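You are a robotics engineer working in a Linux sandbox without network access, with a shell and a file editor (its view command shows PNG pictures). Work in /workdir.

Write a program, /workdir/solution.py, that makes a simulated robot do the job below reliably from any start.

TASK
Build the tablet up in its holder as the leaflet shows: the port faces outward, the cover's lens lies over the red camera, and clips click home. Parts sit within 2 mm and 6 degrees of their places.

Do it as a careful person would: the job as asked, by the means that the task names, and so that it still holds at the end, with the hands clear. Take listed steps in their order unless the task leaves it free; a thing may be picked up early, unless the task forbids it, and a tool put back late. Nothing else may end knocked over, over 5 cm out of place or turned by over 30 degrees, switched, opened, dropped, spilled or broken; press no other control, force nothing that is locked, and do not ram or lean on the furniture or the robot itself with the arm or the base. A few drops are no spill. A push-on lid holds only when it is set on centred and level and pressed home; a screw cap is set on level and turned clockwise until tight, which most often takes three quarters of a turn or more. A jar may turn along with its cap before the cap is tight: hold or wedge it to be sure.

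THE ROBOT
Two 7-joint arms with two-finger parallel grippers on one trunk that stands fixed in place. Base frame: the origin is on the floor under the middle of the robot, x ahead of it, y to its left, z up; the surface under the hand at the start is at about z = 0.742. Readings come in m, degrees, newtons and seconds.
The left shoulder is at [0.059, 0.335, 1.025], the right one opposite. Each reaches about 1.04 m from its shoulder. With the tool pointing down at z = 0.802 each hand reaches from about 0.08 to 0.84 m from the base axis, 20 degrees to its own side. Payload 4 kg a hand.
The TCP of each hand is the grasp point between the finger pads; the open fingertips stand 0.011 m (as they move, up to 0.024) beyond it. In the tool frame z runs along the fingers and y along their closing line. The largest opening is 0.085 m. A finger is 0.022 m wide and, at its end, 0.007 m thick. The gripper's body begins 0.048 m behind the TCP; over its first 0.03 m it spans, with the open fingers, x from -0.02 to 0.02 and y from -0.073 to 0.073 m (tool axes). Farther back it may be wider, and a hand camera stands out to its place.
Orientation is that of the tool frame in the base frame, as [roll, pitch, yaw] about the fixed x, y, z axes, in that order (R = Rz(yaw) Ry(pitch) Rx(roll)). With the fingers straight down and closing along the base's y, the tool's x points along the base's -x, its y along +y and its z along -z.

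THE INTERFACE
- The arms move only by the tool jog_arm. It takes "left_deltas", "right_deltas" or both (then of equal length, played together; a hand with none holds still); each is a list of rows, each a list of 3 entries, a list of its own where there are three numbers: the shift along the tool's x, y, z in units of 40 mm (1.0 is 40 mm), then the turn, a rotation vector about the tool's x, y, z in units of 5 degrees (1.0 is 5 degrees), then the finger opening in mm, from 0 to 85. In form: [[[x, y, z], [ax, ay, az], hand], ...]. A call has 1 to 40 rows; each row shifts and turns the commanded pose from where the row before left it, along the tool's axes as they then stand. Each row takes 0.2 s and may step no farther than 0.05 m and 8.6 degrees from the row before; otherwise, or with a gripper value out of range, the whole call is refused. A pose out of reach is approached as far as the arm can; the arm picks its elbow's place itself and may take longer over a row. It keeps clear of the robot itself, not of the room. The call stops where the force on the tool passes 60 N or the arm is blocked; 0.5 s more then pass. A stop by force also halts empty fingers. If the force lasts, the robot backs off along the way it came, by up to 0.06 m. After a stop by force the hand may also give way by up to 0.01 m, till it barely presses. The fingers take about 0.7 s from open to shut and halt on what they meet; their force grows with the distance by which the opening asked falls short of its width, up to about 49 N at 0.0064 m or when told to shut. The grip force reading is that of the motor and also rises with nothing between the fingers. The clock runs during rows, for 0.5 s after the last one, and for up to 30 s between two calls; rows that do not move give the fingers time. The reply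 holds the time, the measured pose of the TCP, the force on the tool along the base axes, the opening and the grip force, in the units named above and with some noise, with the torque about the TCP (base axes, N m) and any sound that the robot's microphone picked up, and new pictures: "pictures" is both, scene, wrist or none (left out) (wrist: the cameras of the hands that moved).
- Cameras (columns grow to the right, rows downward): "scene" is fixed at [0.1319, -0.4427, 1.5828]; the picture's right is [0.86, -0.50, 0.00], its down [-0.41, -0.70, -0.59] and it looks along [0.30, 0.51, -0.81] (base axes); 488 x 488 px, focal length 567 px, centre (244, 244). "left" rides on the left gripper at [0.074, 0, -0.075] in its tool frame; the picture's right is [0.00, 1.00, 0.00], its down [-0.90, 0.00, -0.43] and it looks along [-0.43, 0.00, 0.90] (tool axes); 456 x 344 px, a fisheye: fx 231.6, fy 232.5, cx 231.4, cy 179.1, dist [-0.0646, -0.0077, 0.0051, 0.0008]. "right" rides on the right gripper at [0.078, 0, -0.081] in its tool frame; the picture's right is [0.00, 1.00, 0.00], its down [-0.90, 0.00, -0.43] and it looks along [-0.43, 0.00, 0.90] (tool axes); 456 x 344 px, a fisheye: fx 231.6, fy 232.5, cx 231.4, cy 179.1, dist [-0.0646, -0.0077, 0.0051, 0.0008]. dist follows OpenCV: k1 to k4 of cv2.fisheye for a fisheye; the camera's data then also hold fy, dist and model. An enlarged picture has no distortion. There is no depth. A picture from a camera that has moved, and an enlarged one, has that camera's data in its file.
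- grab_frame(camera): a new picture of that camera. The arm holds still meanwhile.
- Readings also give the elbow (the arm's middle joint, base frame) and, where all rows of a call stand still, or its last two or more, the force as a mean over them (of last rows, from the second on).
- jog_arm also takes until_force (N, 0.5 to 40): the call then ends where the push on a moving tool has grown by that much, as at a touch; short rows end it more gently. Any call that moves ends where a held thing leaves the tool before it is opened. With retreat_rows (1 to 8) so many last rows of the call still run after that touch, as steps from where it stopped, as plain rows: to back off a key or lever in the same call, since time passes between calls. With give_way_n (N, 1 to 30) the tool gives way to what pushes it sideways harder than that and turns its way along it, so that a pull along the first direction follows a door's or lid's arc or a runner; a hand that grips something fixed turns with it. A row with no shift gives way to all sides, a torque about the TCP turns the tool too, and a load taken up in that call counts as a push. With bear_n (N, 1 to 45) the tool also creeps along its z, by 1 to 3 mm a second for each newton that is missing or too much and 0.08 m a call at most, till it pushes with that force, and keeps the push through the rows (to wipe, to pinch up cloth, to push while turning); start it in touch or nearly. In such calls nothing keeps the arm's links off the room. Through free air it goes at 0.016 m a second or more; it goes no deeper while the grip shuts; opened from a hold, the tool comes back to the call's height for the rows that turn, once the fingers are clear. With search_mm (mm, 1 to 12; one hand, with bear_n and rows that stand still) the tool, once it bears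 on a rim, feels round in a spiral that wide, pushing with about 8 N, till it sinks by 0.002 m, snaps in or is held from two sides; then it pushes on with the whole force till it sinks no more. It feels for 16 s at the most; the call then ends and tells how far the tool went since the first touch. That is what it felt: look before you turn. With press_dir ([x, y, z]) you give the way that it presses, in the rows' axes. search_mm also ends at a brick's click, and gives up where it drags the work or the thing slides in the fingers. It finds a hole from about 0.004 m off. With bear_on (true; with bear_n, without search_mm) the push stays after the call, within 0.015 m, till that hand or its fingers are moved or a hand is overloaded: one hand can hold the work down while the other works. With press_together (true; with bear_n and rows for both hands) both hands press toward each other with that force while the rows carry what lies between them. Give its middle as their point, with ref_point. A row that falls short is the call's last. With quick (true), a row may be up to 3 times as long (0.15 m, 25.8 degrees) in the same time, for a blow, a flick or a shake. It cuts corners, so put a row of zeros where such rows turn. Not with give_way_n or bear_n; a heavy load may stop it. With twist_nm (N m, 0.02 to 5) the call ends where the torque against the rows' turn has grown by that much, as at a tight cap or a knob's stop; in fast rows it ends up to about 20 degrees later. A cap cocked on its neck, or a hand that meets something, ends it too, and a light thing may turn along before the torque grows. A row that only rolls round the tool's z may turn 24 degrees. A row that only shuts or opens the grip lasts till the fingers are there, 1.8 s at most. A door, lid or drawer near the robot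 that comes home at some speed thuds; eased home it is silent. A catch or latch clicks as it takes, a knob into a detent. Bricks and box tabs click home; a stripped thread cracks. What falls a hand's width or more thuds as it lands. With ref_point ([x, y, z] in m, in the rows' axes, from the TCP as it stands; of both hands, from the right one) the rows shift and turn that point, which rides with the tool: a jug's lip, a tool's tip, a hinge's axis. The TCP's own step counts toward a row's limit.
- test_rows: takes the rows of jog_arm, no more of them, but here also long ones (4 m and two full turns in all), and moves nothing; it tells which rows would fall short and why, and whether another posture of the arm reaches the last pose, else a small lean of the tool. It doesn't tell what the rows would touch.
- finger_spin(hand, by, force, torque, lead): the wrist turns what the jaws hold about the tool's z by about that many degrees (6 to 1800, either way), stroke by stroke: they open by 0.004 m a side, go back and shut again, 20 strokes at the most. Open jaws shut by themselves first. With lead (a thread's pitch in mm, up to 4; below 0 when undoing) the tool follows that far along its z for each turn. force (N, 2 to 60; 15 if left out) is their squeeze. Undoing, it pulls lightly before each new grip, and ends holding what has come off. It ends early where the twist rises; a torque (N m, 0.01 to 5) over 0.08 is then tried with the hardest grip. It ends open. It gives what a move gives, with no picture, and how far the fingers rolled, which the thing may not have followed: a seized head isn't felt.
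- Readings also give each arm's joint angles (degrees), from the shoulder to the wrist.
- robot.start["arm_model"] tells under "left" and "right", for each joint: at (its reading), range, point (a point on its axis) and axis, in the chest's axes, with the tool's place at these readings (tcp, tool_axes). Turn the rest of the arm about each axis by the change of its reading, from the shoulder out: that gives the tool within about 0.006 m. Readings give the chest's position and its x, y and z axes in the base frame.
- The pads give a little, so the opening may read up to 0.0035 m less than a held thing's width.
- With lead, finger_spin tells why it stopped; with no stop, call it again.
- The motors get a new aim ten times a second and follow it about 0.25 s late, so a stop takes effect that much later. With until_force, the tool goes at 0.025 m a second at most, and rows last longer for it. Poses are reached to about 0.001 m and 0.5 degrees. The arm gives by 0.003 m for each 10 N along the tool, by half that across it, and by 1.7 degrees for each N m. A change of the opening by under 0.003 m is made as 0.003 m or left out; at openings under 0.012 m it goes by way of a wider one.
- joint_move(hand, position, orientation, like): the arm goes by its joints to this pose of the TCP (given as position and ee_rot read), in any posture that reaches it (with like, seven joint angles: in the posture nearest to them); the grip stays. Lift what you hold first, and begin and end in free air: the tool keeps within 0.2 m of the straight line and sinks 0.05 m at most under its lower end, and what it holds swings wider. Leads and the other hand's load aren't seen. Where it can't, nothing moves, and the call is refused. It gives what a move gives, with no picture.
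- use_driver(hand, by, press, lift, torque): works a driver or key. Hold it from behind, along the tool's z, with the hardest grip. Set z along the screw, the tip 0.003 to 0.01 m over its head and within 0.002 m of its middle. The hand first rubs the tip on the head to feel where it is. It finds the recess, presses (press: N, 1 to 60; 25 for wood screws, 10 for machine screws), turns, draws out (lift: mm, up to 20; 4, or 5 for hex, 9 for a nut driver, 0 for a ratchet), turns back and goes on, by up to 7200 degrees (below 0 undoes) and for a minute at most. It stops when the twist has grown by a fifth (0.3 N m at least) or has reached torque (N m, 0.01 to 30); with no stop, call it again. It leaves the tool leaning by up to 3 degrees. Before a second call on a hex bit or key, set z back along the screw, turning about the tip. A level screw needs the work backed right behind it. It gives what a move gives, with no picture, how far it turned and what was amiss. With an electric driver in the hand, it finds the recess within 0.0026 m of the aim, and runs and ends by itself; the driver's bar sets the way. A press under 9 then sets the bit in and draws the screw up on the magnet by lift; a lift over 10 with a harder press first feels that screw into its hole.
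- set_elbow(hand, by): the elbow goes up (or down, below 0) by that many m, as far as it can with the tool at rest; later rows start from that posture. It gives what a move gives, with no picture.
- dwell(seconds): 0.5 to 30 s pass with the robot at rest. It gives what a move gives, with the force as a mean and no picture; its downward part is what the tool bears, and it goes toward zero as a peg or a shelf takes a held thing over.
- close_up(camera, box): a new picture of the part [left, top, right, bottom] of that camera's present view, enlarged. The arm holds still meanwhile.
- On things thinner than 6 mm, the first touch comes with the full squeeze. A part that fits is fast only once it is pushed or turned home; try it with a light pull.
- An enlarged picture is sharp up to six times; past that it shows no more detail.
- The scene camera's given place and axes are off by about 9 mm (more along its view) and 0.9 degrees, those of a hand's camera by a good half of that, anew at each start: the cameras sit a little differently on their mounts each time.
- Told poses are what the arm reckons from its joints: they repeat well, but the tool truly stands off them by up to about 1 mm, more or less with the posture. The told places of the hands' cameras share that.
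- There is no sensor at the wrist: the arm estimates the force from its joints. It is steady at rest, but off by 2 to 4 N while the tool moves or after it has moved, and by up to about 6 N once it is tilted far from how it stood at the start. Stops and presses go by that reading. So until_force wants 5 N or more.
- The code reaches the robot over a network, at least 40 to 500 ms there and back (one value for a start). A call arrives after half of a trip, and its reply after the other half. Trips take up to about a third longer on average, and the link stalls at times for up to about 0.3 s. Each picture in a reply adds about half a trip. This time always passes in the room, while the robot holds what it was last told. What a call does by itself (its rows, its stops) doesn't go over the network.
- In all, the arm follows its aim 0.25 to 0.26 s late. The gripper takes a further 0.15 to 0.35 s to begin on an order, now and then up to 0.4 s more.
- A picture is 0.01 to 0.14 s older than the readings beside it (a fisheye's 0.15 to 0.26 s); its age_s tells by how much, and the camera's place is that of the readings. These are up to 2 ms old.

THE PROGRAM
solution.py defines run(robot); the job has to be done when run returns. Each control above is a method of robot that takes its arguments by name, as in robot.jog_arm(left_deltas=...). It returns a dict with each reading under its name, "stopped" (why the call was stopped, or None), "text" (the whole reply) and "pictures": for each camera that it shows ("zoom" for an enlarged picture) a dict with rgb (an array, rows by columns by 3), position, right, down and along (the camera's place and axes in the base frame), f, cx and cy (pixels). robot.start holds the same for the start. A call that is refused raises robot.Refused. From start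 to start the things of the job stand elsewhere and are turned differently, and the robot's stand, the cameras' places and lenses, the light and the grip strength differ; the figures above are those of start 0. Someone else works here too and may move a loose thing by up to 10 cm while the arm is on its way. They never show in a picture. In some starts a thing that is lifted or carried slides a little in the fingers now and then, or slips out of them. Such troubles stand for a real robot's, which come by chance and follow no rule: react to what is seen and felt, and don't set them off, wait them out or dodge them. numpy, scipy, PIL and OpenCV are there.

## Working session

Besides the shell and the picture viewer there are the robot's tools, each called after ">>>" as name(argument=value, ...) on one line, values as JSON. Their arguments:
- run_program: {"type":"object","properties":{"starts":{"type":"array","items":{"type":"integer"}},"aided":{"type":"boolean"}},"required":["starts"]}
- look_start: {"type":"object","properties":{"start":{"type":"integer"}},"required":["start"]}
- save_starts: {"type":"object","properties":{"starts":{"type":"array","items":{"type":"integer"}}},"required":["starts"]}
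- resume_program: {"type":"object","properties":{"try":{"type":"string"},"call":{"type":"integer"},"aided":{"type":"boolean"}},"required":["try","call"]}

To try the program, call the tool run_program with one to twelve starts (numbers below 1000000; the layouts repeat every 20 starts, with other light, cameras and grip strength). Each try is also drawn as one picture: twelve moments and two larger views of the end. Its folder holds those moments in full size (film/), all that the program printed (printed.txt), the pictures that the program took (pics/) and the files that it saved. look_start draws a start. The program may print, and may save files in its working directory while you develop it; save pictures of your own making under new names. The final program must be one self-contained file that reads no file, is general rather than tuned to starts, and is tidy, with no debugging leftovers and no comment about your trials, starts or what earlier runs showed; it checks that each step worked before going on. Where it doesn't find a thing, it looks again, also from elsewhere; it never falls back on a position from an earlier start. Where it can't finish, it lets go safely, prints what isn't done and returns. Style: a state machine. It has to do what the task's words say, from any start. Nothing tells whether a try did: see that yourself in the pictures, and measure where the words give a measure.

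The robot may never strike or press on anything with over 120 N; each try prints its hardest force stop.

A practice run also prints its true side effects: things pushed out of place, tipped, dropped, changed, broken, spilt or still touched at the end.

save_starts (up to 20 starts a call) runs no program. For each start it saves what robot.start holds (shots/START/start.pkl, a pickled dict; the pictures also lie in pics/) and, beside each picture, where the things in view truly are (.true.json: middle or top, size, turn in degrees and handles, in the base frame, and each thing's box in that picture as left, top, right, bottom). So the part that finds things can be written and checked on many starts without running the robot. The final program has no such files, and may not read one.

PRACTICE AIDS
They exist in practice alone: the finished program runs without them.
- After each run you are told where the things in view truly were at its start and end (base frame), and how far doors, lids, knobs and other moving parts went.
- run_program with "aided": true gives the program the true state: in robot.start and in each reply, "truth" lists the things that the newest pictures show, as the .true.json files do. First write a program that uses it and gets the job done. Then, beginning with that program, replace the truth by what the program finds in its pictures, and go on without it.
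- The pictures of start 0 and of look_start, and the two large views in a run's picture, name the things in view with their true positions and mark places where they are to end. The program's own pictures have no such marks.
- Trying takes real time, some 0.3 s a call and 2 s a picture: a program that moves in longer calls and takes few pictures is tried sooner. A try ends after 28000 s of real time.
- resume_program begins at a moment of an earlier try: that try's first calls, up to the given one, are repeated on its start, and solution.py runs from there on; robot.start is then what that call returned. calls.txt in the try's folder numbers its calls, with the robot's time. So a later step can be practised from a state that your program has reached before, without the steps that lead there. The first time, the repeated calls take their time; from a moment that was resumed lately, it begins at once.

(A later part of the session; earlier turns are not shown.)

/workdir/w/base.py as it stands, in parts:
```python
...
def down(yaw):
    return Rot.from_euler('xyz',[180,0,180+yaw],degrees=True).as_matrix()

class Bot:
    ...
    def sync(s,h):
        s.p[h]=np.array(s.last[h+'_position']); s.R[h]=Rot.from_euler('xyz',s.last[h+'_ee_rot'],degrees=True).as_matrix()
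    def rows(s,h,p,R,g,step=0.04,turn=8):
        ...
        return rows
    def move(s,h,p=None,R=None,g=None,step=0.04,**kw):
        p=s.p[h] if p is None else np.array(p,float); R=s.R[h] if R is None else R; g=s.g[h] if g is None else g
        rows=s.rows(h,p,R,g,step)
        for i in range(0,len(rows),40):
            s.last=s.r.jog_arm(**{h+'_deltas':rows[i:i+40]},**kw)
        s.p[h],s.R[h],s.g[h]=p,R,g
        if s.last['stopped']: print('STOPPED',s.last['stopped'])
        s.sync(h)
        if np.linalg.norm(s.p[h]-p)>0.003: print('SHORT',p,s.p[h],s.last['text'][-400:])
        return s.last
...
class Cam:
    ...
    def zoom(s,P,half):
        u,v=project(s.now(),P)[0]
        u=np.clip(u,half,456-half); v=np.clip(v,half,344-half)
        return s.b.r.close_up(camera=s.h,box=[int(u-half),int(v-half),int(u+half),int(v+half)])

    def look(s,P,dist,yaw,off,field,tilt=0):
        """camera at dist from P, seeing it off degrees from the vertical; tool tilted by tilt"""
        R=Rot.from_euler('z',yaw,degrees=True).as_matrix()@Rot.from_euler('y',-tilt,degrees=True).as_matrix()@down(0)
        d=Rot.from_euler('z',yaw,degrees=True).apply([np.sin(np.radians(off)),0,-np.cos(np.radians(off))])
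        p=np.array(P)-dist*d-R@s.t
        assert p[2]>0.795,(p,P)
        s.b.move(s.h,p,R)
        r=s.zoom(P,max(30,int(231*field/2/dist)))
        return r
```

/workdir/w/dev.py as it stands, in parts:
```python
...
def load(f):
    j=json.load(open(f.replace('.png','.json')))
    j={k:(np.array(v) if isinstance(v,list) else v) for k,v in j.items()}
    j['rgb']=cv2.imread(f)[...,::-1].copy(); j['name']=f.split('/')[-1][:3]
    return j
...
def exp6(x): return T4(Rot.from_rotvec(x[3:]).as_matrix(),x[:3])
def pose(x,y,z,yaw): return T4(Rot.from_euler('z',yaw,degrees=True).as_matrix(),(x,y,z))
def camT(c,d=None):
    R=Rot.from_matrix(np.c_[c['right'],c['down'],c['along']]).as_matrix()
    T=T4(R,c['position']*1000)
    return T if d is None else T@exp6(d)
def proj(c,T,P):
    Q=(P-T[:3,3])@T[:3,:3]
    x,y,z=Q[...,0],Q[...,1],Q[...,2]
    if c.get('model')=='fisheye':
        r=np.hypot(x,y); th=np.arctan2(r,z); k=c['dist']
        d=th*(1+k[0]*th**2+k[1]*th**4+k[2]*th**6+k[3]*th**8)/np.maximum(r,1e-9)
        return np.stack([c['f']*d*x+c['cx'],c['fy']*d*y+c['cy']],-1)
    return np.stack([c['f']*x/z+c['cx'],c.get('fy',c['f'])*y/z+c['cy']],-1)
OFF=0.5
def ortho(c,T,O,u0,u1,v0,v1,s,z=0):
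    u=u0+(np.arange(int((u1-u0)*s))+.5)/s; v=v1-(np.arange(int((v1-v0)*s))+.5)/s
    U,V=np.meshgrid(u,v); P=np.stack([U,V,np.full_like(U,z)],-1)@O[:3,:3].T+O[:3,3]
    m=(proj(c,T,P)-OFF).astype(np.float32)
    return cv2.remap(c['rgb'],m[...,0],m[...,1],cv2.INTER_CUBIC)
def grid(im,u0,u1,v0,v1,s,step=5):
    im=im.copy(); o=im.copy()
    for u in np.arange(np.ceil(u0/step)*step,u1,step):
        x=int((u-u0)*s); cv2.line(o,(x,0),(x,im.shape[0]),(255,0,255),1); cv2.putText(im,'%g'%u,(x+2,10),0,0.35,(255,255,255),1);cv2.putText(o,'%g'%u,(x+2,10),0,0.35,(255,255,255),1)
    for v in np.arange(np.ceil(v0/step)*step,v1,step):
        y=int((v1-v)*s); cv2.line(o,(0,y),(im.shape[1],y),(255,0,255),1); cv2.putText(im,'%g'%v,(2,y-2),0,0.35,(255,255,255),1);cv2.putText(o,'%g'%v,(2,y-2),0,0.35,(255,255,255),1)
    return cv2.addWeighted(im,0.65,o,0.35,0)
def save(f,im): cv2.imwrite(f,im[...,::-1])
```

View /workdir/w/a.png

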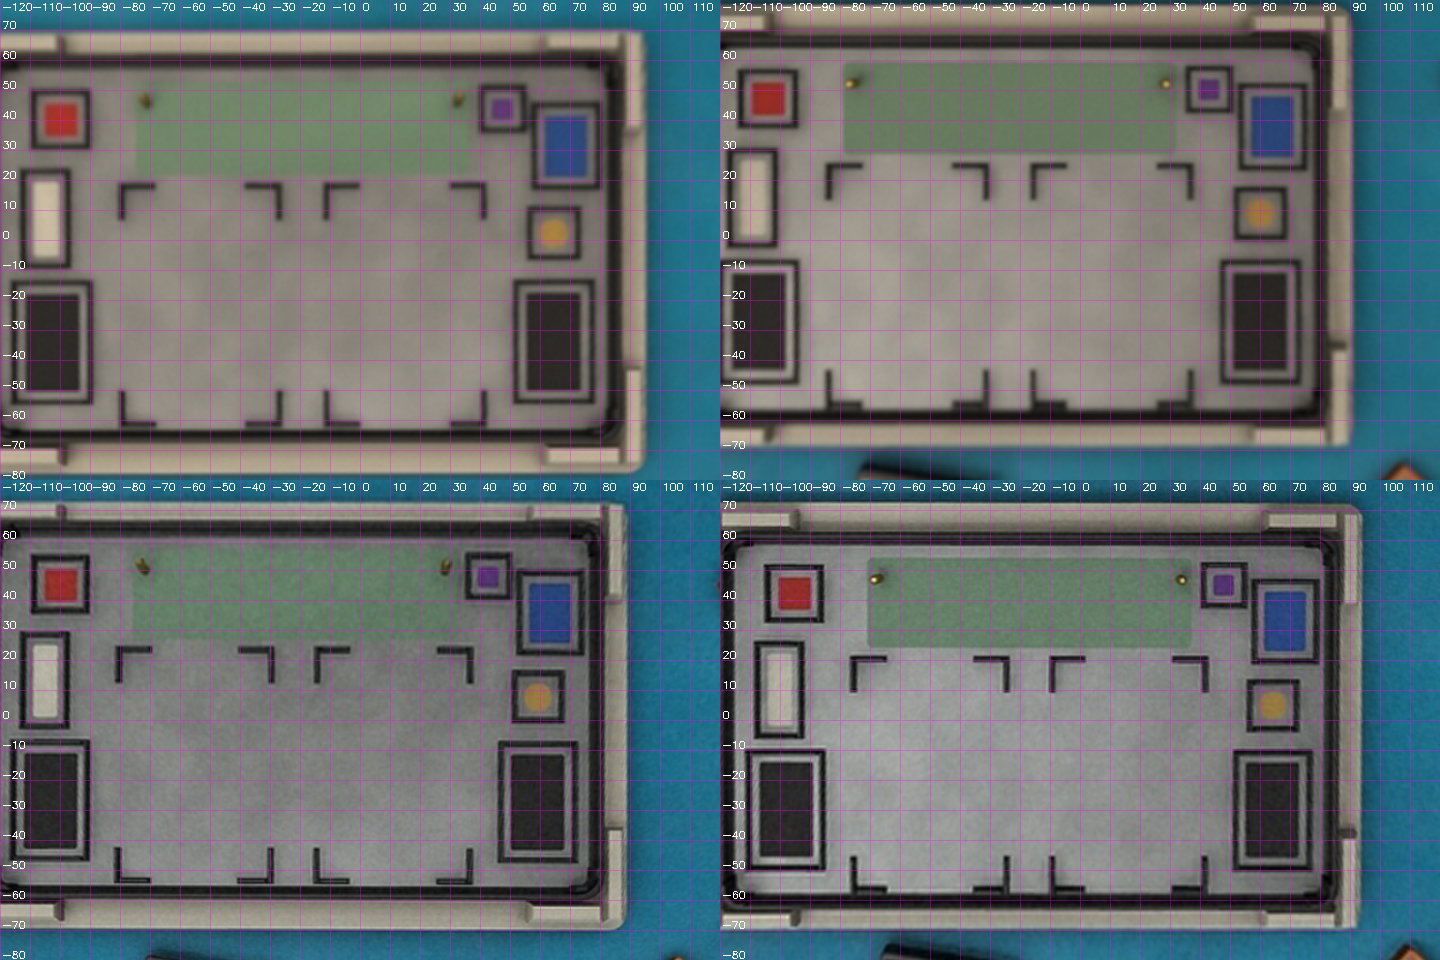

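```bash
cd /workdir/w; cat >> dev.py <<'EOF'
def rect_edges(cx,cy,w,h,z=0,step=1.0,margin=1.0):
    P=[];T=[]
    for (ax,ay,tx,ty,L) in ((0,-h/2,1,0,w),(w/2,0,0,1,h),(0,h/2,-1,0,w),(-w/2,0,0,-1,h)):
        n=max(2,int((L-2*margin)/step))
        for s in np.linspace(-L/2+margin,L/2-margin,n):
            P.append((cx+ax+tx*s,cy+ay+ty*s,z));T.append((tx,ty,0))
    return np.array(P),np.array(T,float)
def circ_edges(cx,cy,d,z=0,n=24):
    a=np.arange(n)*2*np.pi/n
    return np.c_[cx+d/2*np.cos(a),cy+d/2*np.sin(a),np.full(n,z)],np.c_[-np.sin(a),np.cos(a),np.zeros(n)]
def app(O,P): return P@O[:3,:3].T+O[:3,3]
def measure(c,T,P,Tn,rmm):
    if 'fl' not in c: c['fl']=cv2.GaussianBlur(c['rgb'].astype(np.float32),(0,0),0.8)
    p=proj(c,T,P); t=proj(c,T,P+0.1*Tn)-p; t/=np.linalg.norm(t,axis=1,keepdims=True); n=np.c_[t[:,1],-t[:,0]]
    sc=c['f']/np.median((P-T[:3,3])@T[:3,2]); r=max(2,rmm*sc)
    s=np.arange(-r-1,r+1.01,0.25)
    q=(p[:,None]+n[:,None]*s[None,:,None]-OFF).astype(np.float32)
    v=cv2.remap(c['fl'],q[...,0],q[...,1],cv2.INTER_CUBIC)
    g=np.linalg.norm(v[:,4:]-v[:,:-4],axis=2); s=s[2:-2]
    g=cv2.GaussianBlur(g,(0,1),1.5)
    k=g.argmax(1); ok=(k>0)&(k<len(s)-1)&(q.min((1,2))>1)&(q.max((1,2))<454)
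    k=np.clip(k,1,len(s)-2); i=np.arange(len(k))
    a,b,d=g[i,k-1],g[i,k],g[i,k+1]
    o=s[k]+0.25*0.5*(a-d)/np.minimum(a-2*b+d,-1e-6)
    return p+n*o[:,None],n,ok&(b>2),sc
EOF
cat > cal1.py <<'EOF'
from dev import *
import dev,sys
fs=sorted(glob.glob('../runs/005_start18/pics/*zoom.png')); P=[load(f) for f in fs]
for i,c in enumerate(P): c['h']=0 if i<47 else 1
pads=np.array([(-80,42,11,11),(-85,8.5,8,24),(-81,-32,18,32),(81,-32,18,32),(85,33,14,20),(65,45,7,7),(0,39,110,30),(81,4,9,9)],float)
cols=[(200,40,35),(220,215,200),(40,40,40),(40,40,40),(40,70,150),(110,50,130),(110,150,110),(200,150,70)]
pads0=pads.copy()
def model(pd):
    E=[]
    for k,(p,q) in enumerate(zip(pd,pads0)):
        a,t=rect_edges(*q,step=1.5,margin=1.5) if k<7 else circ_edges(*q[:3],n=16)
        a=a.copy(); a[:,:2]=(a[:,:2]-q[:2])/q[2:]*p[2:]+p[:2]; E.append((a,t))
    return np.vstack([e[0] for e in E]),np.vstack([e[1] for e in E])
tm=np.full((120*3,200*3,3),140,np.uint8)
for (x,y,w,h),col in zip(pads,cols): cv2.rectangle(tm,(int((x-w/2+100)*3),int((60-y-h/2)*3)),(int((x+w/2+100)*3),int((60-y+h/2)*3)),col,-1)
O=pose(570,41.5,751,-90)
V=[P[i] for i in list(range(9))+list(range(47,56))]
M,Tn=model(pads)
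for c in V:
    T=camT(c); im=ortho(c,T,O,-115,115,-75,75,3)
    r=cv2.matchTemplate(im,tm,cv2.TM_CCOEFF_NORMED); y,x=np.unravel_index(r.argmax(),r.shape)
    Oc=O@pose(x/3-15,15-y/3,0,0)
    for rmm in (2.0,1.5,1,1):
        q,n,ok,sc=measure(c,T,app(Oc,M),Tn@Oc[:3,:3].T,rmm)
        f=lambda x:((proj(c,T,app(Oc@exp6(x),M))-q)*n).sum(1)[ok]
        s=least_squares(f,np.zeros(6),loss='cauchy',f_scale=rmm*sc/4); Oc=Oc@exp6(s.x)
    c['m']=(q,n,ok,sc); print(c['name'],Oc[:3,3].round(1),np.median(abs(s.fun)).round(2),ok.mean().round(2))
def unpack(x): return [x[:6],x[6:12]],pose(*x[12:16]),x[16:].reshape(-1,4)
def res(x,VV):
    d,O,pd=unpack(x); M,_=model(pd); W=app(O,M)
    out=[((proj(c,camT(c,d[c['h']]),W)-c['m'][0])*c['m'][1]).sum(1)[c['m'][2]]/c['m'][3]*(1 if c['m'][3]<3 else 2) for c in VV]
    return np.concatenate(out+[[100*(pd[2,0]+pd[3,0]),100*(pd[2,1]-pd[3,1]),100*(pd[6,1]-39)]])
x=np.r_[np.zeros(12),570,41.5,751,-90,pads.ravel()]
for it in range(3):
    s=least_squares(res,x,args=(V,),loss='soft_l1',f_scale=0.2,x_scale='jac'); x=s.x
    d,O,pd=unpack(x); print(np.median(abs(s.fun)),[np.r_[k[:3],np.degrees(k[3:])].round(2) for k in d],x[12:16].round(2))
    M,Tn=model(pd)
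    if it==0: V+=P[9:15]
    for c in V: c['m']=measure(c,camT(c,d[c['h']]),app(O,M),Tn@O[:3,:3].T,0.9)
print(pd.round(2))
for c in V:
    q,n,ok,sc=c['m']; T=camT(c,d[c['h']])
    if ok.sum()<20: continue
    s=least_squares(lambda x:((proj(c,T,app(O@pose(x[0],x[1],0,x[2]),M))-q)*n).sum(1)[ok],np.zeros(3),loss='cauchy',f_scale=0.3)
    print(c['name'],s.x.round(2),np.median(abs(s.fun)).round(2))
pickle.dump((d,O),open('cal18.pkl','wb'))
EOF
python3 cal1.py
```

```text
004 [567.6  41.4 752. ] 0.23 0.57
006 [568.7  37.5 752.7] 0.48 0.73
008 [569.6  34.7 752.1] 0.21 0.71
011 [572.3  35.1 752.4] 0.12 0.75
013 [572.5  35.7 750.8] 0.3 0.85
015 [572.9  39.2 753.1] 0.21 0.64
018 [575.3  42.2 754.6] 0.14 0.67
021 [575.4  46.2 754.6] 0.17 0.66
023 [572.7  39.3 752.7] 0.21 0.65
121 [574.7  41.8 749.9] 0.35 0.81
123 [576.6  42.1 750.6] 0.21 0.66
125 [576.   40.2 753.1] 0.17 0.66
127 [573.5  38.4 751.8] 0.23 0.67
130 [574.   36.1 750.1] 0.26 0.72
132 [573.7  39.3 751.2] 0.15 0.65
134 [571.8  36.7 753. ] 0.33 0.72
137 [569.9  37.5 750.8] 0.24 0.83
139 [573.   37.8 752.5] 0.33 0.76
0.4124475989058302 [array([ 0.75,  3.79,  0.57, -0.04,  0.  ,  0.47]), array([-3.76,  0.21, -6.35, -0.  ,  0.29,  0.2 ])] [571.77  40.09 754.29 -90.37]
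0.3117105643548413 [array([ 0.39,  3.16,  2.19, -0.06,  0.11,  0.3 ]), array([-3.88, -0.7 , -5.64, -0.24,  0.32,  0.08])] [571.49  39.89 754.25 -90.22]
0.2798108629826575 [array([ 0.63,  2.42,  3.74, -0.11,  0.06,  0.27]), array([-3.92, -1.59, -4.55, -0.4 ,  0.31,  0.11])] [571.3   39.75 753.93 -90.2 ]
[[-79.02  41.88  15.35  11.32]
 [-84.47   8.74  10.6   26.35]
 [-81.49 -30.57  17.96  31.8 ]
 [ 81.49 -30.57  17.92  32.13]
 [ 85.53  32.18  18.63  21.98]
 [ 65.02  45.26  11.42   7.32]
 [  1.29  39.   111.42  30.23]
 [ 80.81   3.68  12.18  11.49]]
004 [ 0.11 -1.07  0.  ] 0.26
006 [ 0.13  0.08 -0.38] 0.4
008 [ 0.1  -0.45 -0.12] 0.22
011 [-0.13 -0.35 -0.09] 0.19
013 [ 0.99 -0.7   0.05] 0.24
015 [-0.18 -0.   -0.04] 0.14
018 [-0.91  0.26  0.02] 0.21
021 [ 0.04 -0.1  -0.08] 0.15
023 [ 0.14 -0.18  0.01] 0.15
121 [ 0.21  0.32 -0.02] 0.15
123 [-0.59 -0.11  0.01] 0.28
125 [0.27 0.29 0.14] 0.17
127 [-0.18  0.05  0.2 ] 0.19
130 [ 0.06 -0.14  0.01] 0.24
132 [-0.24  0.2   0.02] 0.18
134 [-0.16  0.02  0.06] 0.2
137 [0.4  0.4  0.03] 0.14
139 [ 0.16  0.04 -0.04] 0.15
026 [ 0.33  0.26 -0.04] 0.35
028 [0.66 0.01 0.04] 0.12
030 [ 0.43  0.49 -0.38] 0.25
035 [ 0.07 -0.24  0.19] 0.36
037 [-0.16 -0.3   0.23] 0.11
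```

```bash
cd /workdir/w; python3 - <<'EOF'
s=open('dev.py').read()
s=s.replace("def measure(c,T,P,Tn,rmm):","def measure(c,T,P,Tn,rmm,e=None):")
s=s.replace("g=np.linalg.norm(v[:,4:]-v[:,:-4],axis=2); s=s[2:-2]","""s=s[2:-2]; sg=-1.0
    dv=(v[:,4:]-v[:,:-4])*(1 if False else 1)
    pn=proj(c,T,P+0.1*np.cross(Tn,[0,0,1]))-p
    sg=np.sign((pn*n).sum(1))
    g=np.linalg.norm(dv,axis=2) if e is None else -(dv*e[:,None]).sum(2)*sg[:,None]""")
open('dev.py','w').write(s)
s=open('cal1.py').read()
s=s.replace("tm=np.full","""EE=np.vstack([np.tile((np.array(cl)-140.)/np.linalg.norm(np.array(cl)-140.),(len((rect_edges(*q,step=1.5,margin=1.5) if k<7 else circ_edges(*q[:3],n=16))[0]),1)) for k,(q,cl) in enumerate(zip(pads0,cols))])
tm=np.full""")
s=s.replace(".T,rmm)",".T,rmm,EE)").replace(".T,0.9)",".T,0.9,EE)").replace("41.5,751","40,753").replace("range(3):","range(4):")
open('cal1.py','w').write(s)
EOF
python3 cal1.py | tail -n +19
```

```text
0.2862774224559584 [array([-0.44,  3.1 ,  4.47,  0.05,  0.55, -0.64]), array([-4.91, -2.85, -3.89, -0.63,  0.69, -0.85])] [570.7   39.75 753.41 -89.17]
0.27556466310277716 [array([-0.06,  3.86,  4.67,  0.26,  0.45, -0.74]), array([-4.53, -2.78, -4.11, -0.66,  0.6 , -0.87])] [570.78  39.75 753.46 -89.11]
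0.2787471825830168 [array([-0.19,  4.04,  4.25,  0.29,  0.49, -0.83]), array([-4.57, -2.71, -4.63, -0.67,  0.63, -0.96])] [570.85  39.76 753.47 -89.01]
0.27869239282606006 [array([-0.28,  4.08,  4.14,  0.29,  0.51, -0.86]), array([-4.59, -2.67, -4.77, -0.67,  0.64, -0.98])] [570.87  39.77 753.48 -88.98]
[[-78.66  41.99  10.65  10.71]
 [-84.55   9.11  10.66  25.84]
 [-81.66 -30.54  17.8   31.69]
 [ 81.66 -30.54  17.76  31.84]
 [ 85.59  32.96  13.9   19.8 ]
 [ 64.86  45.09   6.77   6.67]
 [ -0.15  39.   108.57  30.08]
 [ 81.56   4.69   8.96   8.85]]
004 [ 0.07 -0.9   0.08] 0.26
006 [ 0.27  0.37 -0.26] 0.29
008 [ 0.07 -0.28 -0.03] 0.17
011 [-0.27 -0.25 -0.05] 0.15
013 [ 0.5  -0.64 -0.  ] 0.16
015 [-0.17  0.08  0.02] 0.1
018 [-1.02  0.26  0.06] 0.14
021 [-0.59 -0.22 -0.06] 0.09
023 [-0.21  0.11  0.04] 0.16
121 [ 0.35  0.47 -0.08] 0.19
123 [-0.15  0.2   0.09] 0.39
125 [0.45 0.32 0.14] 0.17
127 [-0.11  0.03  0.17] 0.12
130 [ 0.11 -0.13 -0.03] 0.22
132 [-0.24  0.21  0.01] 0.15
134 [-0.23  0.07  0.05] 0.1
137 [0.19 0.45 0.01] 0.1
139 [ 0.05 -0.07 -0.06] 0.12
026 [0.48 0.08 0.04] 0.29
035 [-0.1  -0.09 -0.23] 0.3
037 [ 0.06 -0.11  0.12] 0.12
```

```bash
cd /workdir; python3 - <<'EOF'
s=open('w/base.py').read()
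s=s.replace("step=0.04,**kw):","step=0.04,still=0,**kw):").replace("rows=s.rows(h,p,R,g,step)\n","rows=s.rows(h,p,R,g,step)+[[[0,0,0],[0,0,0],float(g)]]*still\n")
s=s.replace("field,tilt=0):","field,tilt=0,side=0,still=4):").replace("s.b.move(s.h,p,R)\n","p=p+R[:,1]*side\n        s.b.move(s.h,p,R,still=still)\n")
s=s.replace("s.last['text'][-400:]","[l for l in s.last['text'].split('\\n') if 'reach' in l]")
open('w/base.py','w').write(s)
EOF
cat w/base.py > solution.py; cat >> solution.py <<'EOF'

def show(b,h,tag):
    r=b.last; print(tag,r['time'],r[h+'_position'],r[h+'_ee_rot'],'F',r[h+'_wrist_force'],'w',r[h+'_gripper_width'],r[h+'_gripper_force'],r['stopped'])
def run(robot):
    b=Bot(robot); C={h:Cam(b,h) for h in ('left','right')}
    b.move('right',[0.35,-0.5,1.05])
    F=np.array([0.52,0.04,0.753])
    for h,sg in (('left',1),('right',-1)):
        c=C[h]
        c.look(F,0.24,0,15,0.24,still=0); c.zoom(F,115); c.zoom(F,115); robot.dwell(seconds=1); c.zoom(F,115)
        for yaw,off,tilt,dist,side in ((0,0,0,0.2,0),(0,25,0,0.24,0),(0,10,0,0.2,0.06),(0,10,0,0.2,-0.06),(0,10,0,0.32,0),(0,35,20,0.24,0),(45,15,0,0.2,0),(90,5,0,0.2,0),(90,20,0,0.22,0),(90,0,-15,0.22,0),(135,15,0,0.2,0),(180,15,0,0.2,0),(225,15,0,0.2,0),(270,15,0,0.2,0),(135,15,0,0.2,0),(0,15,0,0.2,0)):
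            c.look(F,dist,yaw*sg,off,0.23,tilt,side); print(h,'calib',yaw,off,b.last[h+'_joint angles'])
        if h=='left':
            for g in (85,70,55,40,30,20,14,8,0):
                b.move(h,[0.31,0.25,0.80],down(0),g=g,still=3)
                b.move(h,[0.31,0.25,0.77],down(0),g=g,still=3); show(b,h,'above %d'%g)
                b.move(h,[0.31,0.25,0.745],down(0),g=g,step=0.001,until_force=6); show(b,h,'touch')
                b.last=robot.dwell(seconds=0.5); show(b,h,'dwell')
                if g==0:
                    print(b.last['text'])
                    for k in range(4):
                        b.last=robot.jog_arm(left_deltas=[[[0,0,0.05],[0,0,0],0]]+[[[0,0,0],[0,0,0],0]]*3); show(b,h,'push2')
                    for k in range(6):
                        b.last=robot.jog_arm(left_deltas=[[[0,0,-0.05],[0,0,0],0]]+[[[0,0,0],[0,0,0],0]]*3); show(b,h,'back2')
                    b.sync(h)
        for x,y,yaw in ((0.31,0.25,0),(0.31,0.25,90),(0.31,0.25,180),(0.42,0.10,0),(0.60,0.165,0),(0.60,-0.02,0),(0.3,0.0,0),(0.32,-0.09,0),(0.40,-0.24,0),(0.40,-0.24,90),(0.6,-0.2,0)):
            if (h=='left' and y<-0.1) or (h=='right' and y>0.11) or (x==0.6 and y>-0.1): continue
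            b.move(h,[b.p[h][0],b.p[h][1],0.82],g=0)
            b.move(h,[x,y,0.82],down(yaw*sg),g=0)
            b.move(h,[x,y,0.772],down(yaw*sg),g=0,still=2)
            b.move(h,[x,y,0.745],down(yaw*sg),g=0,step=0.001,until_force=6); show(b,h,'touch '+h)
        b.move(h,[b.p[h][0],b.p[h][1],0.85],g=85)
        b.move(h,[0.35,0.5*sg,1.05],down(0))
EOF
```

```text
(no output)
```

>>> run_program(starts=[0])

```text
start 0: the program ran to its end; ended at 291 s after 176 calls; force stops 0; side effects: none; picture: runs/006_start0/film.png
truly, at the start (base frame, m): tablet speaker middle [0.37, -0.129, 0.745], turned 97.0 degrees; tablet speaker middle [0.324, -0.046, 0.745], turned 72.0 degrees; antenna block middle [0.332, 0.052, 0.745], turned 13.0 degrees; vibration motor middle [0.615, -0.127, 0.745], turned 15.0 degrees; charging port board middle [0.374, -0.031, 0.745], turned 85.0 degrees; large camera middle [0.623, 0.1, 0.746], turned 139.0 degrees; small camera middle [0.43, 0.029, 0.745], turned 71.0 degrees; tablet main board middle [0.463, -0.172, 0.751], turned -92.0 degrees; tablet battery middle [0.538, -0.131, 0.745], turned -86.0 degrees; tablet battery middle [0.521, -0.226, 0.745], turned 179.0 degrees; battery bridge middle [0.265, 0.016, 0.742], turned 77.0 degrees; battery bridge middle [0.315, -0.21, 0.744], turned -173.0 degrees; shield can middle [0.318, -0.136, 0.744], turned 77.0 degrees; card reader middle [0.399, 0.031, 0.744], turned -109.0 degrees; modem module middle [0.558, -0.081, 0.744], turned 171.0 degrees; tablet back cover middle [0.512, 0.253, 0.753], turned 0.0 degrees
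truly, at the end (base frame, m): tablet speaker middle [0.37, -0.129, 0.745], turned 97.0 degrees; tablet speaker middle [0.324, -0.046, 0.745], turned 72.0 degrees; antenna block middle [0.332, 0.052, 0.745], turned 13.0 degrees; vibration motor middle [0.615, -0.127, 0.745], turned 15.0 degrees; charging port board middle [0.374, -0.031, 0.745], turned 85.0 degrees; large camera middle [0.623, 0.1, 0.746], turned 139.0 degrees; small camera middle [0.43, 0.029, 0.745], turned 71.0 degrees; tablet main board middle [0.463, -0.172, 0.751], turned -92.0 degrees; tablet battery middle [0.538, -0.131, 0.745], turned -86.0 degrees; tablet battery middle [0.521, -0.226, 0.745], turned 179.0 degrees; battery bridge middle [0.265, 0.016, 0.742], turned 77.0 degrees; battery bridge middle [0.315, -0.21, 0.744], turned -173.0 degrees; shield can middle [0.318, -0.136, 0.744], turned 77.0 degrees; card reader middle [0.399, 0.031, 0.744], turned -109.0 degrees; modem module middle [0.558, -0.081, 0.744], turned 171.0 degrees; tablet back cover middle [0.512, 0.253, 0.753], turned 0.0 degrees
ose now lies on the row's line, as far along as the tool got
STOPPED stopped in row 10 (right hand): the force on the tool changed by as much as was asked; the commanded pose now lies on the row's line, as far along as the tool got
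SHORT [0.3   0.    0.745] [ 2.996e-01 -1.000e-04  7.659e-01] []
touch right 256.6 [0.2996, -0.0001, 0.7659] [-179.9, -0.3, -180.0] F [1.3, 0.7, 1.0] w 0.0 38.1 stopped in row 10 (right hand): the force on the tool changed by as much as was asked; the commanded pose now lies on the row's line, as far along as the tool got
STOPPED stopped in row 9 (right hand): the force on the tool changed by as much as was asked; the commanded pose now lies on the row's line, as far along as the tool got
SHORT [ 0.32  -0.09   0.745] [ 0.3206 -0.0901  0.7659] []
touch right 263.0 [0.3206, -0.0901, 0.7659] [180.0, 0.2, 180.0] F [1.5, 1.7, 1.0] w 0.0 38.4 stopped in row 9 (right hand): the force on the tool changed by as much as was asked; the commanded pose now lies on the row's line, as far along as the tool got
STOPPED stopped in row 10 (right hand): the force on the tool changed by as much as was asked; the commanded pose now lies on the row's line, as far along as the tool got
SHORT [ 0.4   -0.24   0.745] [ 0.3998 -0.2407  0.766 ] []
touch right 269.8 [0.3998, -0.2407, 0.766] [-179.8, 0.0, -180.0] F [1.7, 0.5, -0.3] w 0.0 38.6 stopped in row 10 (right hand): the force on the tool changed by as much as was asked; the commanded pose now lies on the row's line, as far along as the tool got
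STOPPED stopped in row 11 (right hand): the force on the tool changed by as much as was asked; the commanded pose now lies on the row's line, as far along as the tool got
SHORT [ 0.4   -0.24   0.745] [ 0.3993 -0.2398  0.7659] []
touch right 278.0 [0.3993, -0.2398, 0.7659] [-180.0, 0.1, 89.9] F [2.2, 0.0, -0.1] w 0.0 38.6 stopped in row 11 (right hand): the force on the tool changed by as much as was asked; the commanded pose now lies on the row's line, as far along as the tool got
STOPPED stopped in row 11 (right hand): the force on the tool changed by as much as was asked; the commanded pose now lies on the row's line, as far along as the tool got
SHORT [ 0.6   -0.2    0.745] [ 0.5998 -0.2005  0.7659] []
touch right 286.3 [0.5998, -0.2005, 0.7659] [-179.9, -0.1, 179.9] F [-0.8, 0.7, -0.4] w 0.0 38.2 stopped in row 11 (right hand): the force on the tool changed by as much as was asked; the commanded pose now lies on the row's line, as far along as the tool got
```

```bash
cd /workdir; grep -E "^(above|touch|dwell|push2|back2|left calib|right calib)" runs/006_start0/printed.txt | cut -c1-125 | sed 's/stopped in row/s/; s/ (left hand.*//; s/ (right hand.*//' | grep -v calib; for k in $(ls runs/006_start0/pics/*zoom.json | head -4); do cut -c1-140 $k; echo; done
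```

```text
above 85 55.8 [0.31, 0.2503, 0.7699] [179.7, 0.2, 179.8] F [-0.7, -0.8, 1.4] w 0.0853 0.1 None
touch 59.8 [0.3106, 0.2502, 0.7558] [-180.0, 0.3, 179.8] F [-0.7, 0.4, 2.0] w 0.0853 0.1 s 17
dwell 60.9 [0.3105, 0.2499, 0.756] [179.8, -0.2, -179.7] F [-1.3, -0.6, 0.6] w 0.0853 0.1 None
above 70 64.0 [0.3095, 0.2497, 0.77] [179.8, -0.2, -179.7] F [-0.5, -0.2, 0.0] w 0.0705 0.0 None
touch 67.2 [0.3097, 0.2498, 0.7604] [-179.5, -0.2, 179.9] F [-0.4, 2.1, 1.8] w 0.0705 0.1 s 13
dwell 68.3 [0.3097, 0.2496, 0.7604] [-179.5, -0.3, 179.9] F [-0.7, 2.2, 1.8] w 0.0705 0.0 None
above 55 71.3 [0.3095, 0.2494, 0.7701] [-179.9, 0.0, -179.7] F [-0.5, 0.2, 0.2] w 0.0553 0.0 None
touch 73.6 [0.3098, 0.2499, 0.7648] [-180.0, 0.0, -179.7] F [-1.9, -0.1, 1.6] w 0.0553 0.5 s 9
dwell 74.7 [0.3098, 0.2499, 0.7648] [180.0, 0.0, -179.6] F [-1.9, -0.2, 1.4] w 0.0553 0.3 None
above 40 77.7 [0.3096, 0.2502, 0.77] [180.0, -0.1, 179.9] F [-0.3, 0.4, 0.7] w 0.0405 0.1 None
touch 79.5 [0.3098, 0.2498, 0.7674] [180.0, -0.1, 179.8] F [-1.0, -0.4, 1.2] w 0.0405 0.0 s 6
dwell 80.6 [0.3098, 0.2499, 0.7674] [180.0, 0.0, 179.9] F [-0.9, -0.3, 0.9] w 0.0405 0.1 None
above 30 83.5 [0.3099, 0.2499, 0.7702] [-180.0, -0.1, -179.6] F [-0.1, 1.1, 1.3] w 0.0305 0.1 None
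touch 85.3 [0.3108, 0.25, 0.7681] [-180.0, 0.0, -179.6] F [-0.3, 0.5, 1.8] w 0.0305 0.0 s 6
dwell 86.4 [0.3107, 0.25, 0.7681] [-180.0, -0.1, -179.6] F [-0.4, 0.5, 1.7] w 0.0305 0.1 None
above 20 89.3 [0.3108, 0.2498, 0.77] [-180.0, -0.1, 179.8] F [0.1, 1.4, 1.0] w 0.0205 0.0 None
touch 91.3 [0.3101, 0.2504, 0.7658] [-180.0, 0.0, 179.9] F [0.1, 1.1, 1.8] w 0.0205 0.2 s 7
dwell 92.5 [0.3101, 0.2503, 0.7659] [-180.0, -0.1, 179.9] F [-0.1, 0.9, 1.4] w 0.0205 0.0 None
above 14 95.4 [0.3103, 0.2502, 0.7699] [-180.0, -0.1, 179.8] F [-0.6, 0.6, 0.5] w 0.0145 0.0 None
touch 97.5 [0.3097, 0.2506, 0.766] [-180.0, -0.1, 179.9] F [-0.2, 0.2, 0.6] w 0.0145 0.0 s 7
dwell 98.6 [0.3098, 0.2505, 0.766] [-180.0, -0.1, 179.9] F [0.0, 0.1, 0.0] w 0.0145 0.0 None
above 8 101.5 [0.3093, 0.2497, 0.7702] [-179.8, 0.4, 179.9] F [-1.4, 0.0, 1.1] w 0.0085 0.0 None
touch 103.4 [0.31, 0.2498, 0.7662] [180.0, 0.0, 179.9] F [-1.1, -0.3, 0.8] w 0.0085 0.1 s 6
dwell 104.5 [0.3101, 0.2498, 0.7662] [180.0, 0.0, 179.9] F [-1.1, -0.3, 0.5] w 0.0085 0.0 None
above 0 107.4 [0.3101, 0.2502, 0.7711] [180.0, 0.0, 179.9] F [0.2, 0.8, 1.2] w 0.0 38.7 None
touch 109.7 [0.31, 0.2496, 0.7659] [180.0, 0.0, 179.9] F [-1.6, 0.7, 1.2] w 0.0 39.1 s 8
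dwell 110.9 [0.3101, 0.2496, 0.7659] [180.0, 0.0, 179.9] F [-1.5, 0.4, 0.6] w 0.0 39.4 None
push2 112.3 [0.3101, 0.2496, 0.7659] [180.0, 0.0, 179.9] F [-1.8, 0.9, 7.4] w 0.0 39.3 None
push2 113.7 [0.31, 0.2496, 0.7659] [180.0, 0.1, 179.9] F [-1.9, 1.3, 14.7] w 0.0 39.1 None
push2 115.2 [0.31, 0.2496, 0.7659] [179.9, 0.1, 179.9] F [-1.9, 1.6, 22.2] w 0.0 39.4 None
push2 116.6 [0.31, 0.2496, 0.7659] [179.9, 0.2, 179.9] F [-1.7, 2.0, 29.7] w 0.0 39.2 None
back2 118.0 [0.31, 0.2496, 0.7659] [179.9, 0.1, 179.9] F [-1.8, 1.7, 22.2] w 0.0 39.1 None
back2 119.5 [0.31, 0.2496, 0.7659] [179.9, 0.1, 179.9] F [-1.9, 1.3, 14.8] w 0.0 39.0 None
back2 120.9 [0.3101, 0.2496, 0.7659] [180.0, 0.1, 179.9] F [-1.7, 1.0, 7.5] w 0.0 39.5 None
back2 122.4 [0.3101, 0.2496, 0.7659] [-180.0, 0.0, 179.9] F [-1.6, 0.4, 0.4] w 0.0 39.3 None
back2 123.8 [0.3102, 0.2498, 0.7678] [-180.0, 0.0, 179.9] F [-2.7, 0.9, 0.4] w 0.0 39.4 None
back2 125.2 [0.31, 0.2497, 0.7698] [-180.0, 0.0, 179.9] F [-2.1, 0.7, -0.4] w 0.0 39.5 None
touch left 131.1 [0.3106, 0.2501, 0.7659] [-180.0, 0.0, -179.6] F [-1.3, 0.6, 0.5] w 0.0 39.5 s 10
touch left 139.1 [0.3098, 0.2505, 0.7659] [180.0, 0.3, -90.0] F [-0.5, 0.8, 0.7] w 0.0 38.8 s 9
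touch left 146.8 [0.3102, 0.2497, 0.766] [-179.9, 0.2, 0.1] F [-1.4, 0.0, 1.5] w 0.0 39.8 s 8
touch left 157.1 [0.4196, 0.1007, 0.766] [-179.8, -0.2, -179.9] F [-2.1, 0.5, 1.2] w 0.0 38.8 s 10
touch left 165.8 [0.3, 0.0005, 0.766] [-179.7, -0.3, -179.8] F [0.3, 0.5, 1.3] w 0.0 39.0 s 10
touch left 183.9 [0.3048, -0.0822, 0.766] [178.9, -0.6, 175.2] F [-1.6, 0.1, -0.4] w 0.0 39.7 s 23
touch right 250.1 [0.4198, 0.1012, 0.7659] [179.8, -0.4, 180.0] F [0.0, -0.7, -1.7] w 0.0 37.8 s 10
touch right 256.6 [0.2996, -0.0001, 0.7659] [-179.9, -0.3, -180.0] F [1.3, 0.7, 1.0] w 0.0 38.1 s 10
touch right 263.0 [0.3206, -0.0901, 0.7659] [180.0, 0.2, 180.0] F [1.5, 1.7, 1.0] w 0.0 38.4 s 9
touch right 269.8 [0.3998, -0.2407, 0.766] [-179.8, 0.0, -180.0] F [1.7, 0.5, -0.3] w 0.0 38.6 s 10
touch right 278.0 [0.3993, -0.2398, 0.7659] [-180.0, 0.1, 89.9] F [2.2, 0.0, -0.1] w 0.0 38.6 s 11
touch right 286.3 [0.5998, -0.2005, 0.7659] [-179.9, -0.1, 179.9] F [-0.8, 0.7, -0.4] w 0.0 38.2 s 11 (right han
{"position": [0.4582, 0.0398, 0.9846], "right": [-0.0016, 1.0, 0.001], "down": [0.9024, 0.001, 0.431], "along": [0.431, 0.0016, -0.9024], "f

{"position": [0.4582, 0.0395, 0.9849], "right": [-0.0017, 1.0, 0.0003], "down": [0.9023, 0.0013, 0.4312], "along": [0.4312, 0.0011, -0.9023]

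{"position": [0.4582, 0.0396, 0.985], "right": [-0.0016, 1.0, 0.0002], "down": [0.9022, 0.0014, 0.4314], "along": [0.4314, 0.0009, -0.9022],

{"position": [0.4581, 0.0398, 0.985], "right": [-0.0017, 1.0, 0.0003], "down": [0.9022, 0.0014, 0.4313], "along": [0.4313, 0.0011, -0.9022],
```

```bash
cd /workdir/w; python3 - <<'EOF'
s=open('cal1.py').read()
s=s.replace("005_start18","006_start0").replace("0 if i<47 else 1","0 if i<20 else 1").replace("pose(570,40,753","pose(520,40,753").replace("570,40,753","520,40,753")
s=s.replace("list(range(9))+list(range(47,56))","range(40)").replace("    if it==0: V+=P[9:15]\n","").replace("cal18","cal0")
s=s.replace("(-80,42,11,11),(-85,8.5,8,24),(-81,-32,18,32),(81,-32,18,32),(85,33,14,20),(65,45,7,7),(0,39,110,30),(81,4,9,9)","(-78.5,42,11,11),(-84.5,9,8,24),(-81.5,-30.5,18,32),(81.5,-30.5,18,32),(85.5,33,14,20),(65,45,7,7),(0,39,110,30),(81.5,4.5,9,9)")
s=s.replace("(2.0,1.5,1,1)","(1.2,1,0.8,0.8)").replace("[200,160]","")
s=s.replace("    for rmm in","""    best=max((cv2.matchTemplate(ortho(c,T,O@pose(0,0,dz,a),-115,115,-75,75,3),tm,cv2.TM_CCOEFF_NORMED).max(),dz,a) for dz in (-6,-3,0,3,6) for a in (-1,0,1))
    O2=O@pose(0,0,best[1],best[2]); r=cv2.matchTemplate(ortho(c,T,O2,-115,115,-75,75,3),tm,cv2.TM_CCOEFF_NORMED); y,x=np.unravel_index(r.argmax(),r.shape)
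    Oc=O2@pose(x/3-15,15-y/3,0,0)
    for rmm in""")
open('cal2.py','w').write(s)
EOF
python3 cal2.py | tail -n +41
```

```text
0.5532196081811057 [array([ 9.63,  0.41, -4.92,  1.88, -0.97, -0.05]), array([ 1.93,  6.82,  6.  ,  0.22, -0.29, -0.45])] [520.78  40.54 754.46 -89.86]
0.22763312234270328 [array([10.3 , -0.16, -3.13,  1.86, -1.03, -0.07]), array([ 0.91,  6.89,  7.08,  0.35, -0.03, -0.38])] [520.19  40.87 754.32 -89.91]
0.21366632211412512 [array([10.37,  0.5 , -2.57,  2.07, -0.99, -0.08]), array([ 0.64,  6.84,  7.36,  0.37,  0.04, -0.34])] [520.11  40.92 754.06 -89.93]
0.2069655434474322 [array([10.64,  1.3 , -2.29,  2.28, -1.03, -0.12]), array([ 0.58,  6.83,  7.43,  0.38,  0.05, -0.32])] [520.09  40.92 754.03 -89.95]
[[-76.93  41.97  10.7   10.73]
 [-81.99   8.87  12.34  25.91]
 [-80.04 -30.14  17.71  31.93]
 [ 80.04 -30.14  22.27  31.82]
 [ 84.03  32.88  18.13  19.74]
 [ 63.52  44.93  11.26   6.74]
 [  1.06  39.   108.01  30.19]
 [ 82.23   4.84   8.94   8.91]]
003 [0.32 0.43 0.29] 0.67
004 [0.22 0.35 0.28] 0.82
005 [-0.06  0.33  0.23] 0.73
008 [-0.1   0.18  0.21] 0.86
010 [-0.59  0.11 -0.02] 0.84
012 [ 0.51 -0.58  0.28] 0.2
015 [-0.67  0.15 -0.1 ] 0.71
017 [-0.22  0.44  0.62] 0.88
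019 [-0.06 -0.23 -0.2 ] 0.65
022 [ 0.3  -0.91 -0.18] 0.94
025 [-0.07  1.02  0.03] 0.6
027 [ 0.77 -0.19  0.44] 0.22
029 [-0.14 -0.11  0.18] 0.25
032 [-0.34  0.02  0.51] 0.21
034 [-0.59  0.38 -0.13] 0.17
037 [-0.6   0.32  0.21] 1.11
039 [-0.67  0.23 -0.4 ] 0.18
042 [-0.3   0.55 -0.23] 0.42
045 [-0.19  0.57 -0.15] 0.13
048 [ 0.41 -0.77  0.31] 0.57
141 [-0.15 -0.08 -0.  ] 0.12
142 [-0.06 -0.09 -0.01] 0.15
143 [-0.08 -0.1   0.  ] 0.13
145 [-0.09 -0.18 -0.02] 0.15
147 [ 0.02  0.08 -0.03] 0.11
150 [-0.05  0.   -0.01] 0.14
152 [ 0.07  0.07 -0.02] 0.17
154 [-0.06  0.07 -0.01] 0.2
156 [ 0.32  0.03 -0.  ] 0.13
158 [-0.07  0.23 -0.01] 0.18
161 [-0.06  0.06  0.04] 0.18
163 [-0.12 -0.21  0.01] 0.12
165 [-0.02 -0.19  0.01] 0.16
167 [ 0.06 -0.17 -0.02] 0.11
169 [0.1  0.05 0.01] 0.13
172 [ 0.17 -0.07 -0.01] 0.08
174 [ 0.11 -0.13  0.  ] 0.13
176 [ 0.22  0.09 -0.01] 0.11
178 [ 0.01  0.04 -0.01] 0.12
181 [ 0.06  0.12 -0.03] 0.15
```

```bash
cd /workdir/w; sed -e 's/for i in range(40)/for i in range(23,40)/' -e 's/cal0.pkl/cal0r.pkl/' cal2.py > cal3.py; python3 cal3.py | tail -n +18; cat > o1.py <<'EOF'
from dev import *
d,O=pickle.load(open('cal0r.pkl','rb'))
fs=sorted(glob.glob('../runs/006_start0/pics/*zoom.png')); P=[load(f) for f in fs]
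box=(-115,115,-75,75); s=7
acc=[]
for c in P[23:40]:
    if c['name'] in ('145','147','150','152','154','158','161','163','165','167','169','172','174','176','178','181'):
        acc.append(ortho(c,camT(c,d[1]),O,*box,s,z=1.0))
im=np.median(acc,0).astype(np.uint8)
save('a.png',grid(im,*box,s,10))
EOF
python3 o1.py
```

```text
0.15005605130998 [array([  -27.19,   -73.83,    68.  ,  2666.66, -3159.75, -1365.53]), array([ 0.69,  7.07,  6.86,  0.39,  0.02, -0.31])] [520.1   41.8  754.41 -89.99]
0.13691568185543943 [array([-3.94300e+01,  1.61000e+00,  5.99200e+01,  4.51574e+03,
       -7.26732e+03, -1.38940e+02]), array([ 0.49,  6.96,  7.3 ,  0.39,  0.07, -0.28])] [520.04  41.84 754.31 -90.  ]
0.13541381241240563 [array([ -3208.85,  10021.46, -19848.52, 384018.93, 970549.14,  57072.91]), array([ 0.49,  6.96,  7.31,  0.39,  0.07, -0.28])] [520.04  41.87 754.29 -90.  ]
0.1358779011779399 [array([   48178.43,    90608.77,    37179.57,  4253100.85, -4390913.17,
        3711808.72]), array([ 0.5 ,  6.97,  7.3 ,  0.39,  0.06, -0.28])] [520.04  41.94 754.3  -90.  ]
[[-75.93  41.97  10.76  10.73]
 [-82.05   8.9   10.44  26.32]
 [-78.93 -30.11  17.79  31.81]
 [ 78.93 -30.11  17.99  31.78]
 [ 85.05  32.94  18.17  19.67]
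 [ 64.53  44.93  11.17   6.68]
 [  2.18  39.   108.06  30.07]
 [ 83.24   4.92   8.91   8.92]]
145 [-0.12 -0.17 -0.01] 0.14
147 [-0.04  0.12 -0.01] 0.08
150 [-0.07 -0.03  0.  ] 0.12
152 [ 0.02  0.05 -0.01] 0.21
154 [-0.06  0.16 -0.04] 0.23
156 [0.23 0.03 0.01] 0.1
158 [-0.11  0.13  0.  ] 0.15
161 [-0.09  0.06  0.04] 0.13
163 [-0.1  -0.16  0.02] 0.1
165 [-0.12 -0.18  0.02] 0.14
167 [ 0.1  -0.15 -0.02] 0.08
169 [0.07 0.07 0.02] 0.09
172 [ 0.16 -0.04 -0.  ] 0.07
174 [ 0.1  -0.1   0.03] 0.11
176 [0.19 0.11 0.02] 0.11
178 [-0.03  0.07  0.  ] 0.09
181 [ 0.02  0.11 -0.03] 0.11
```

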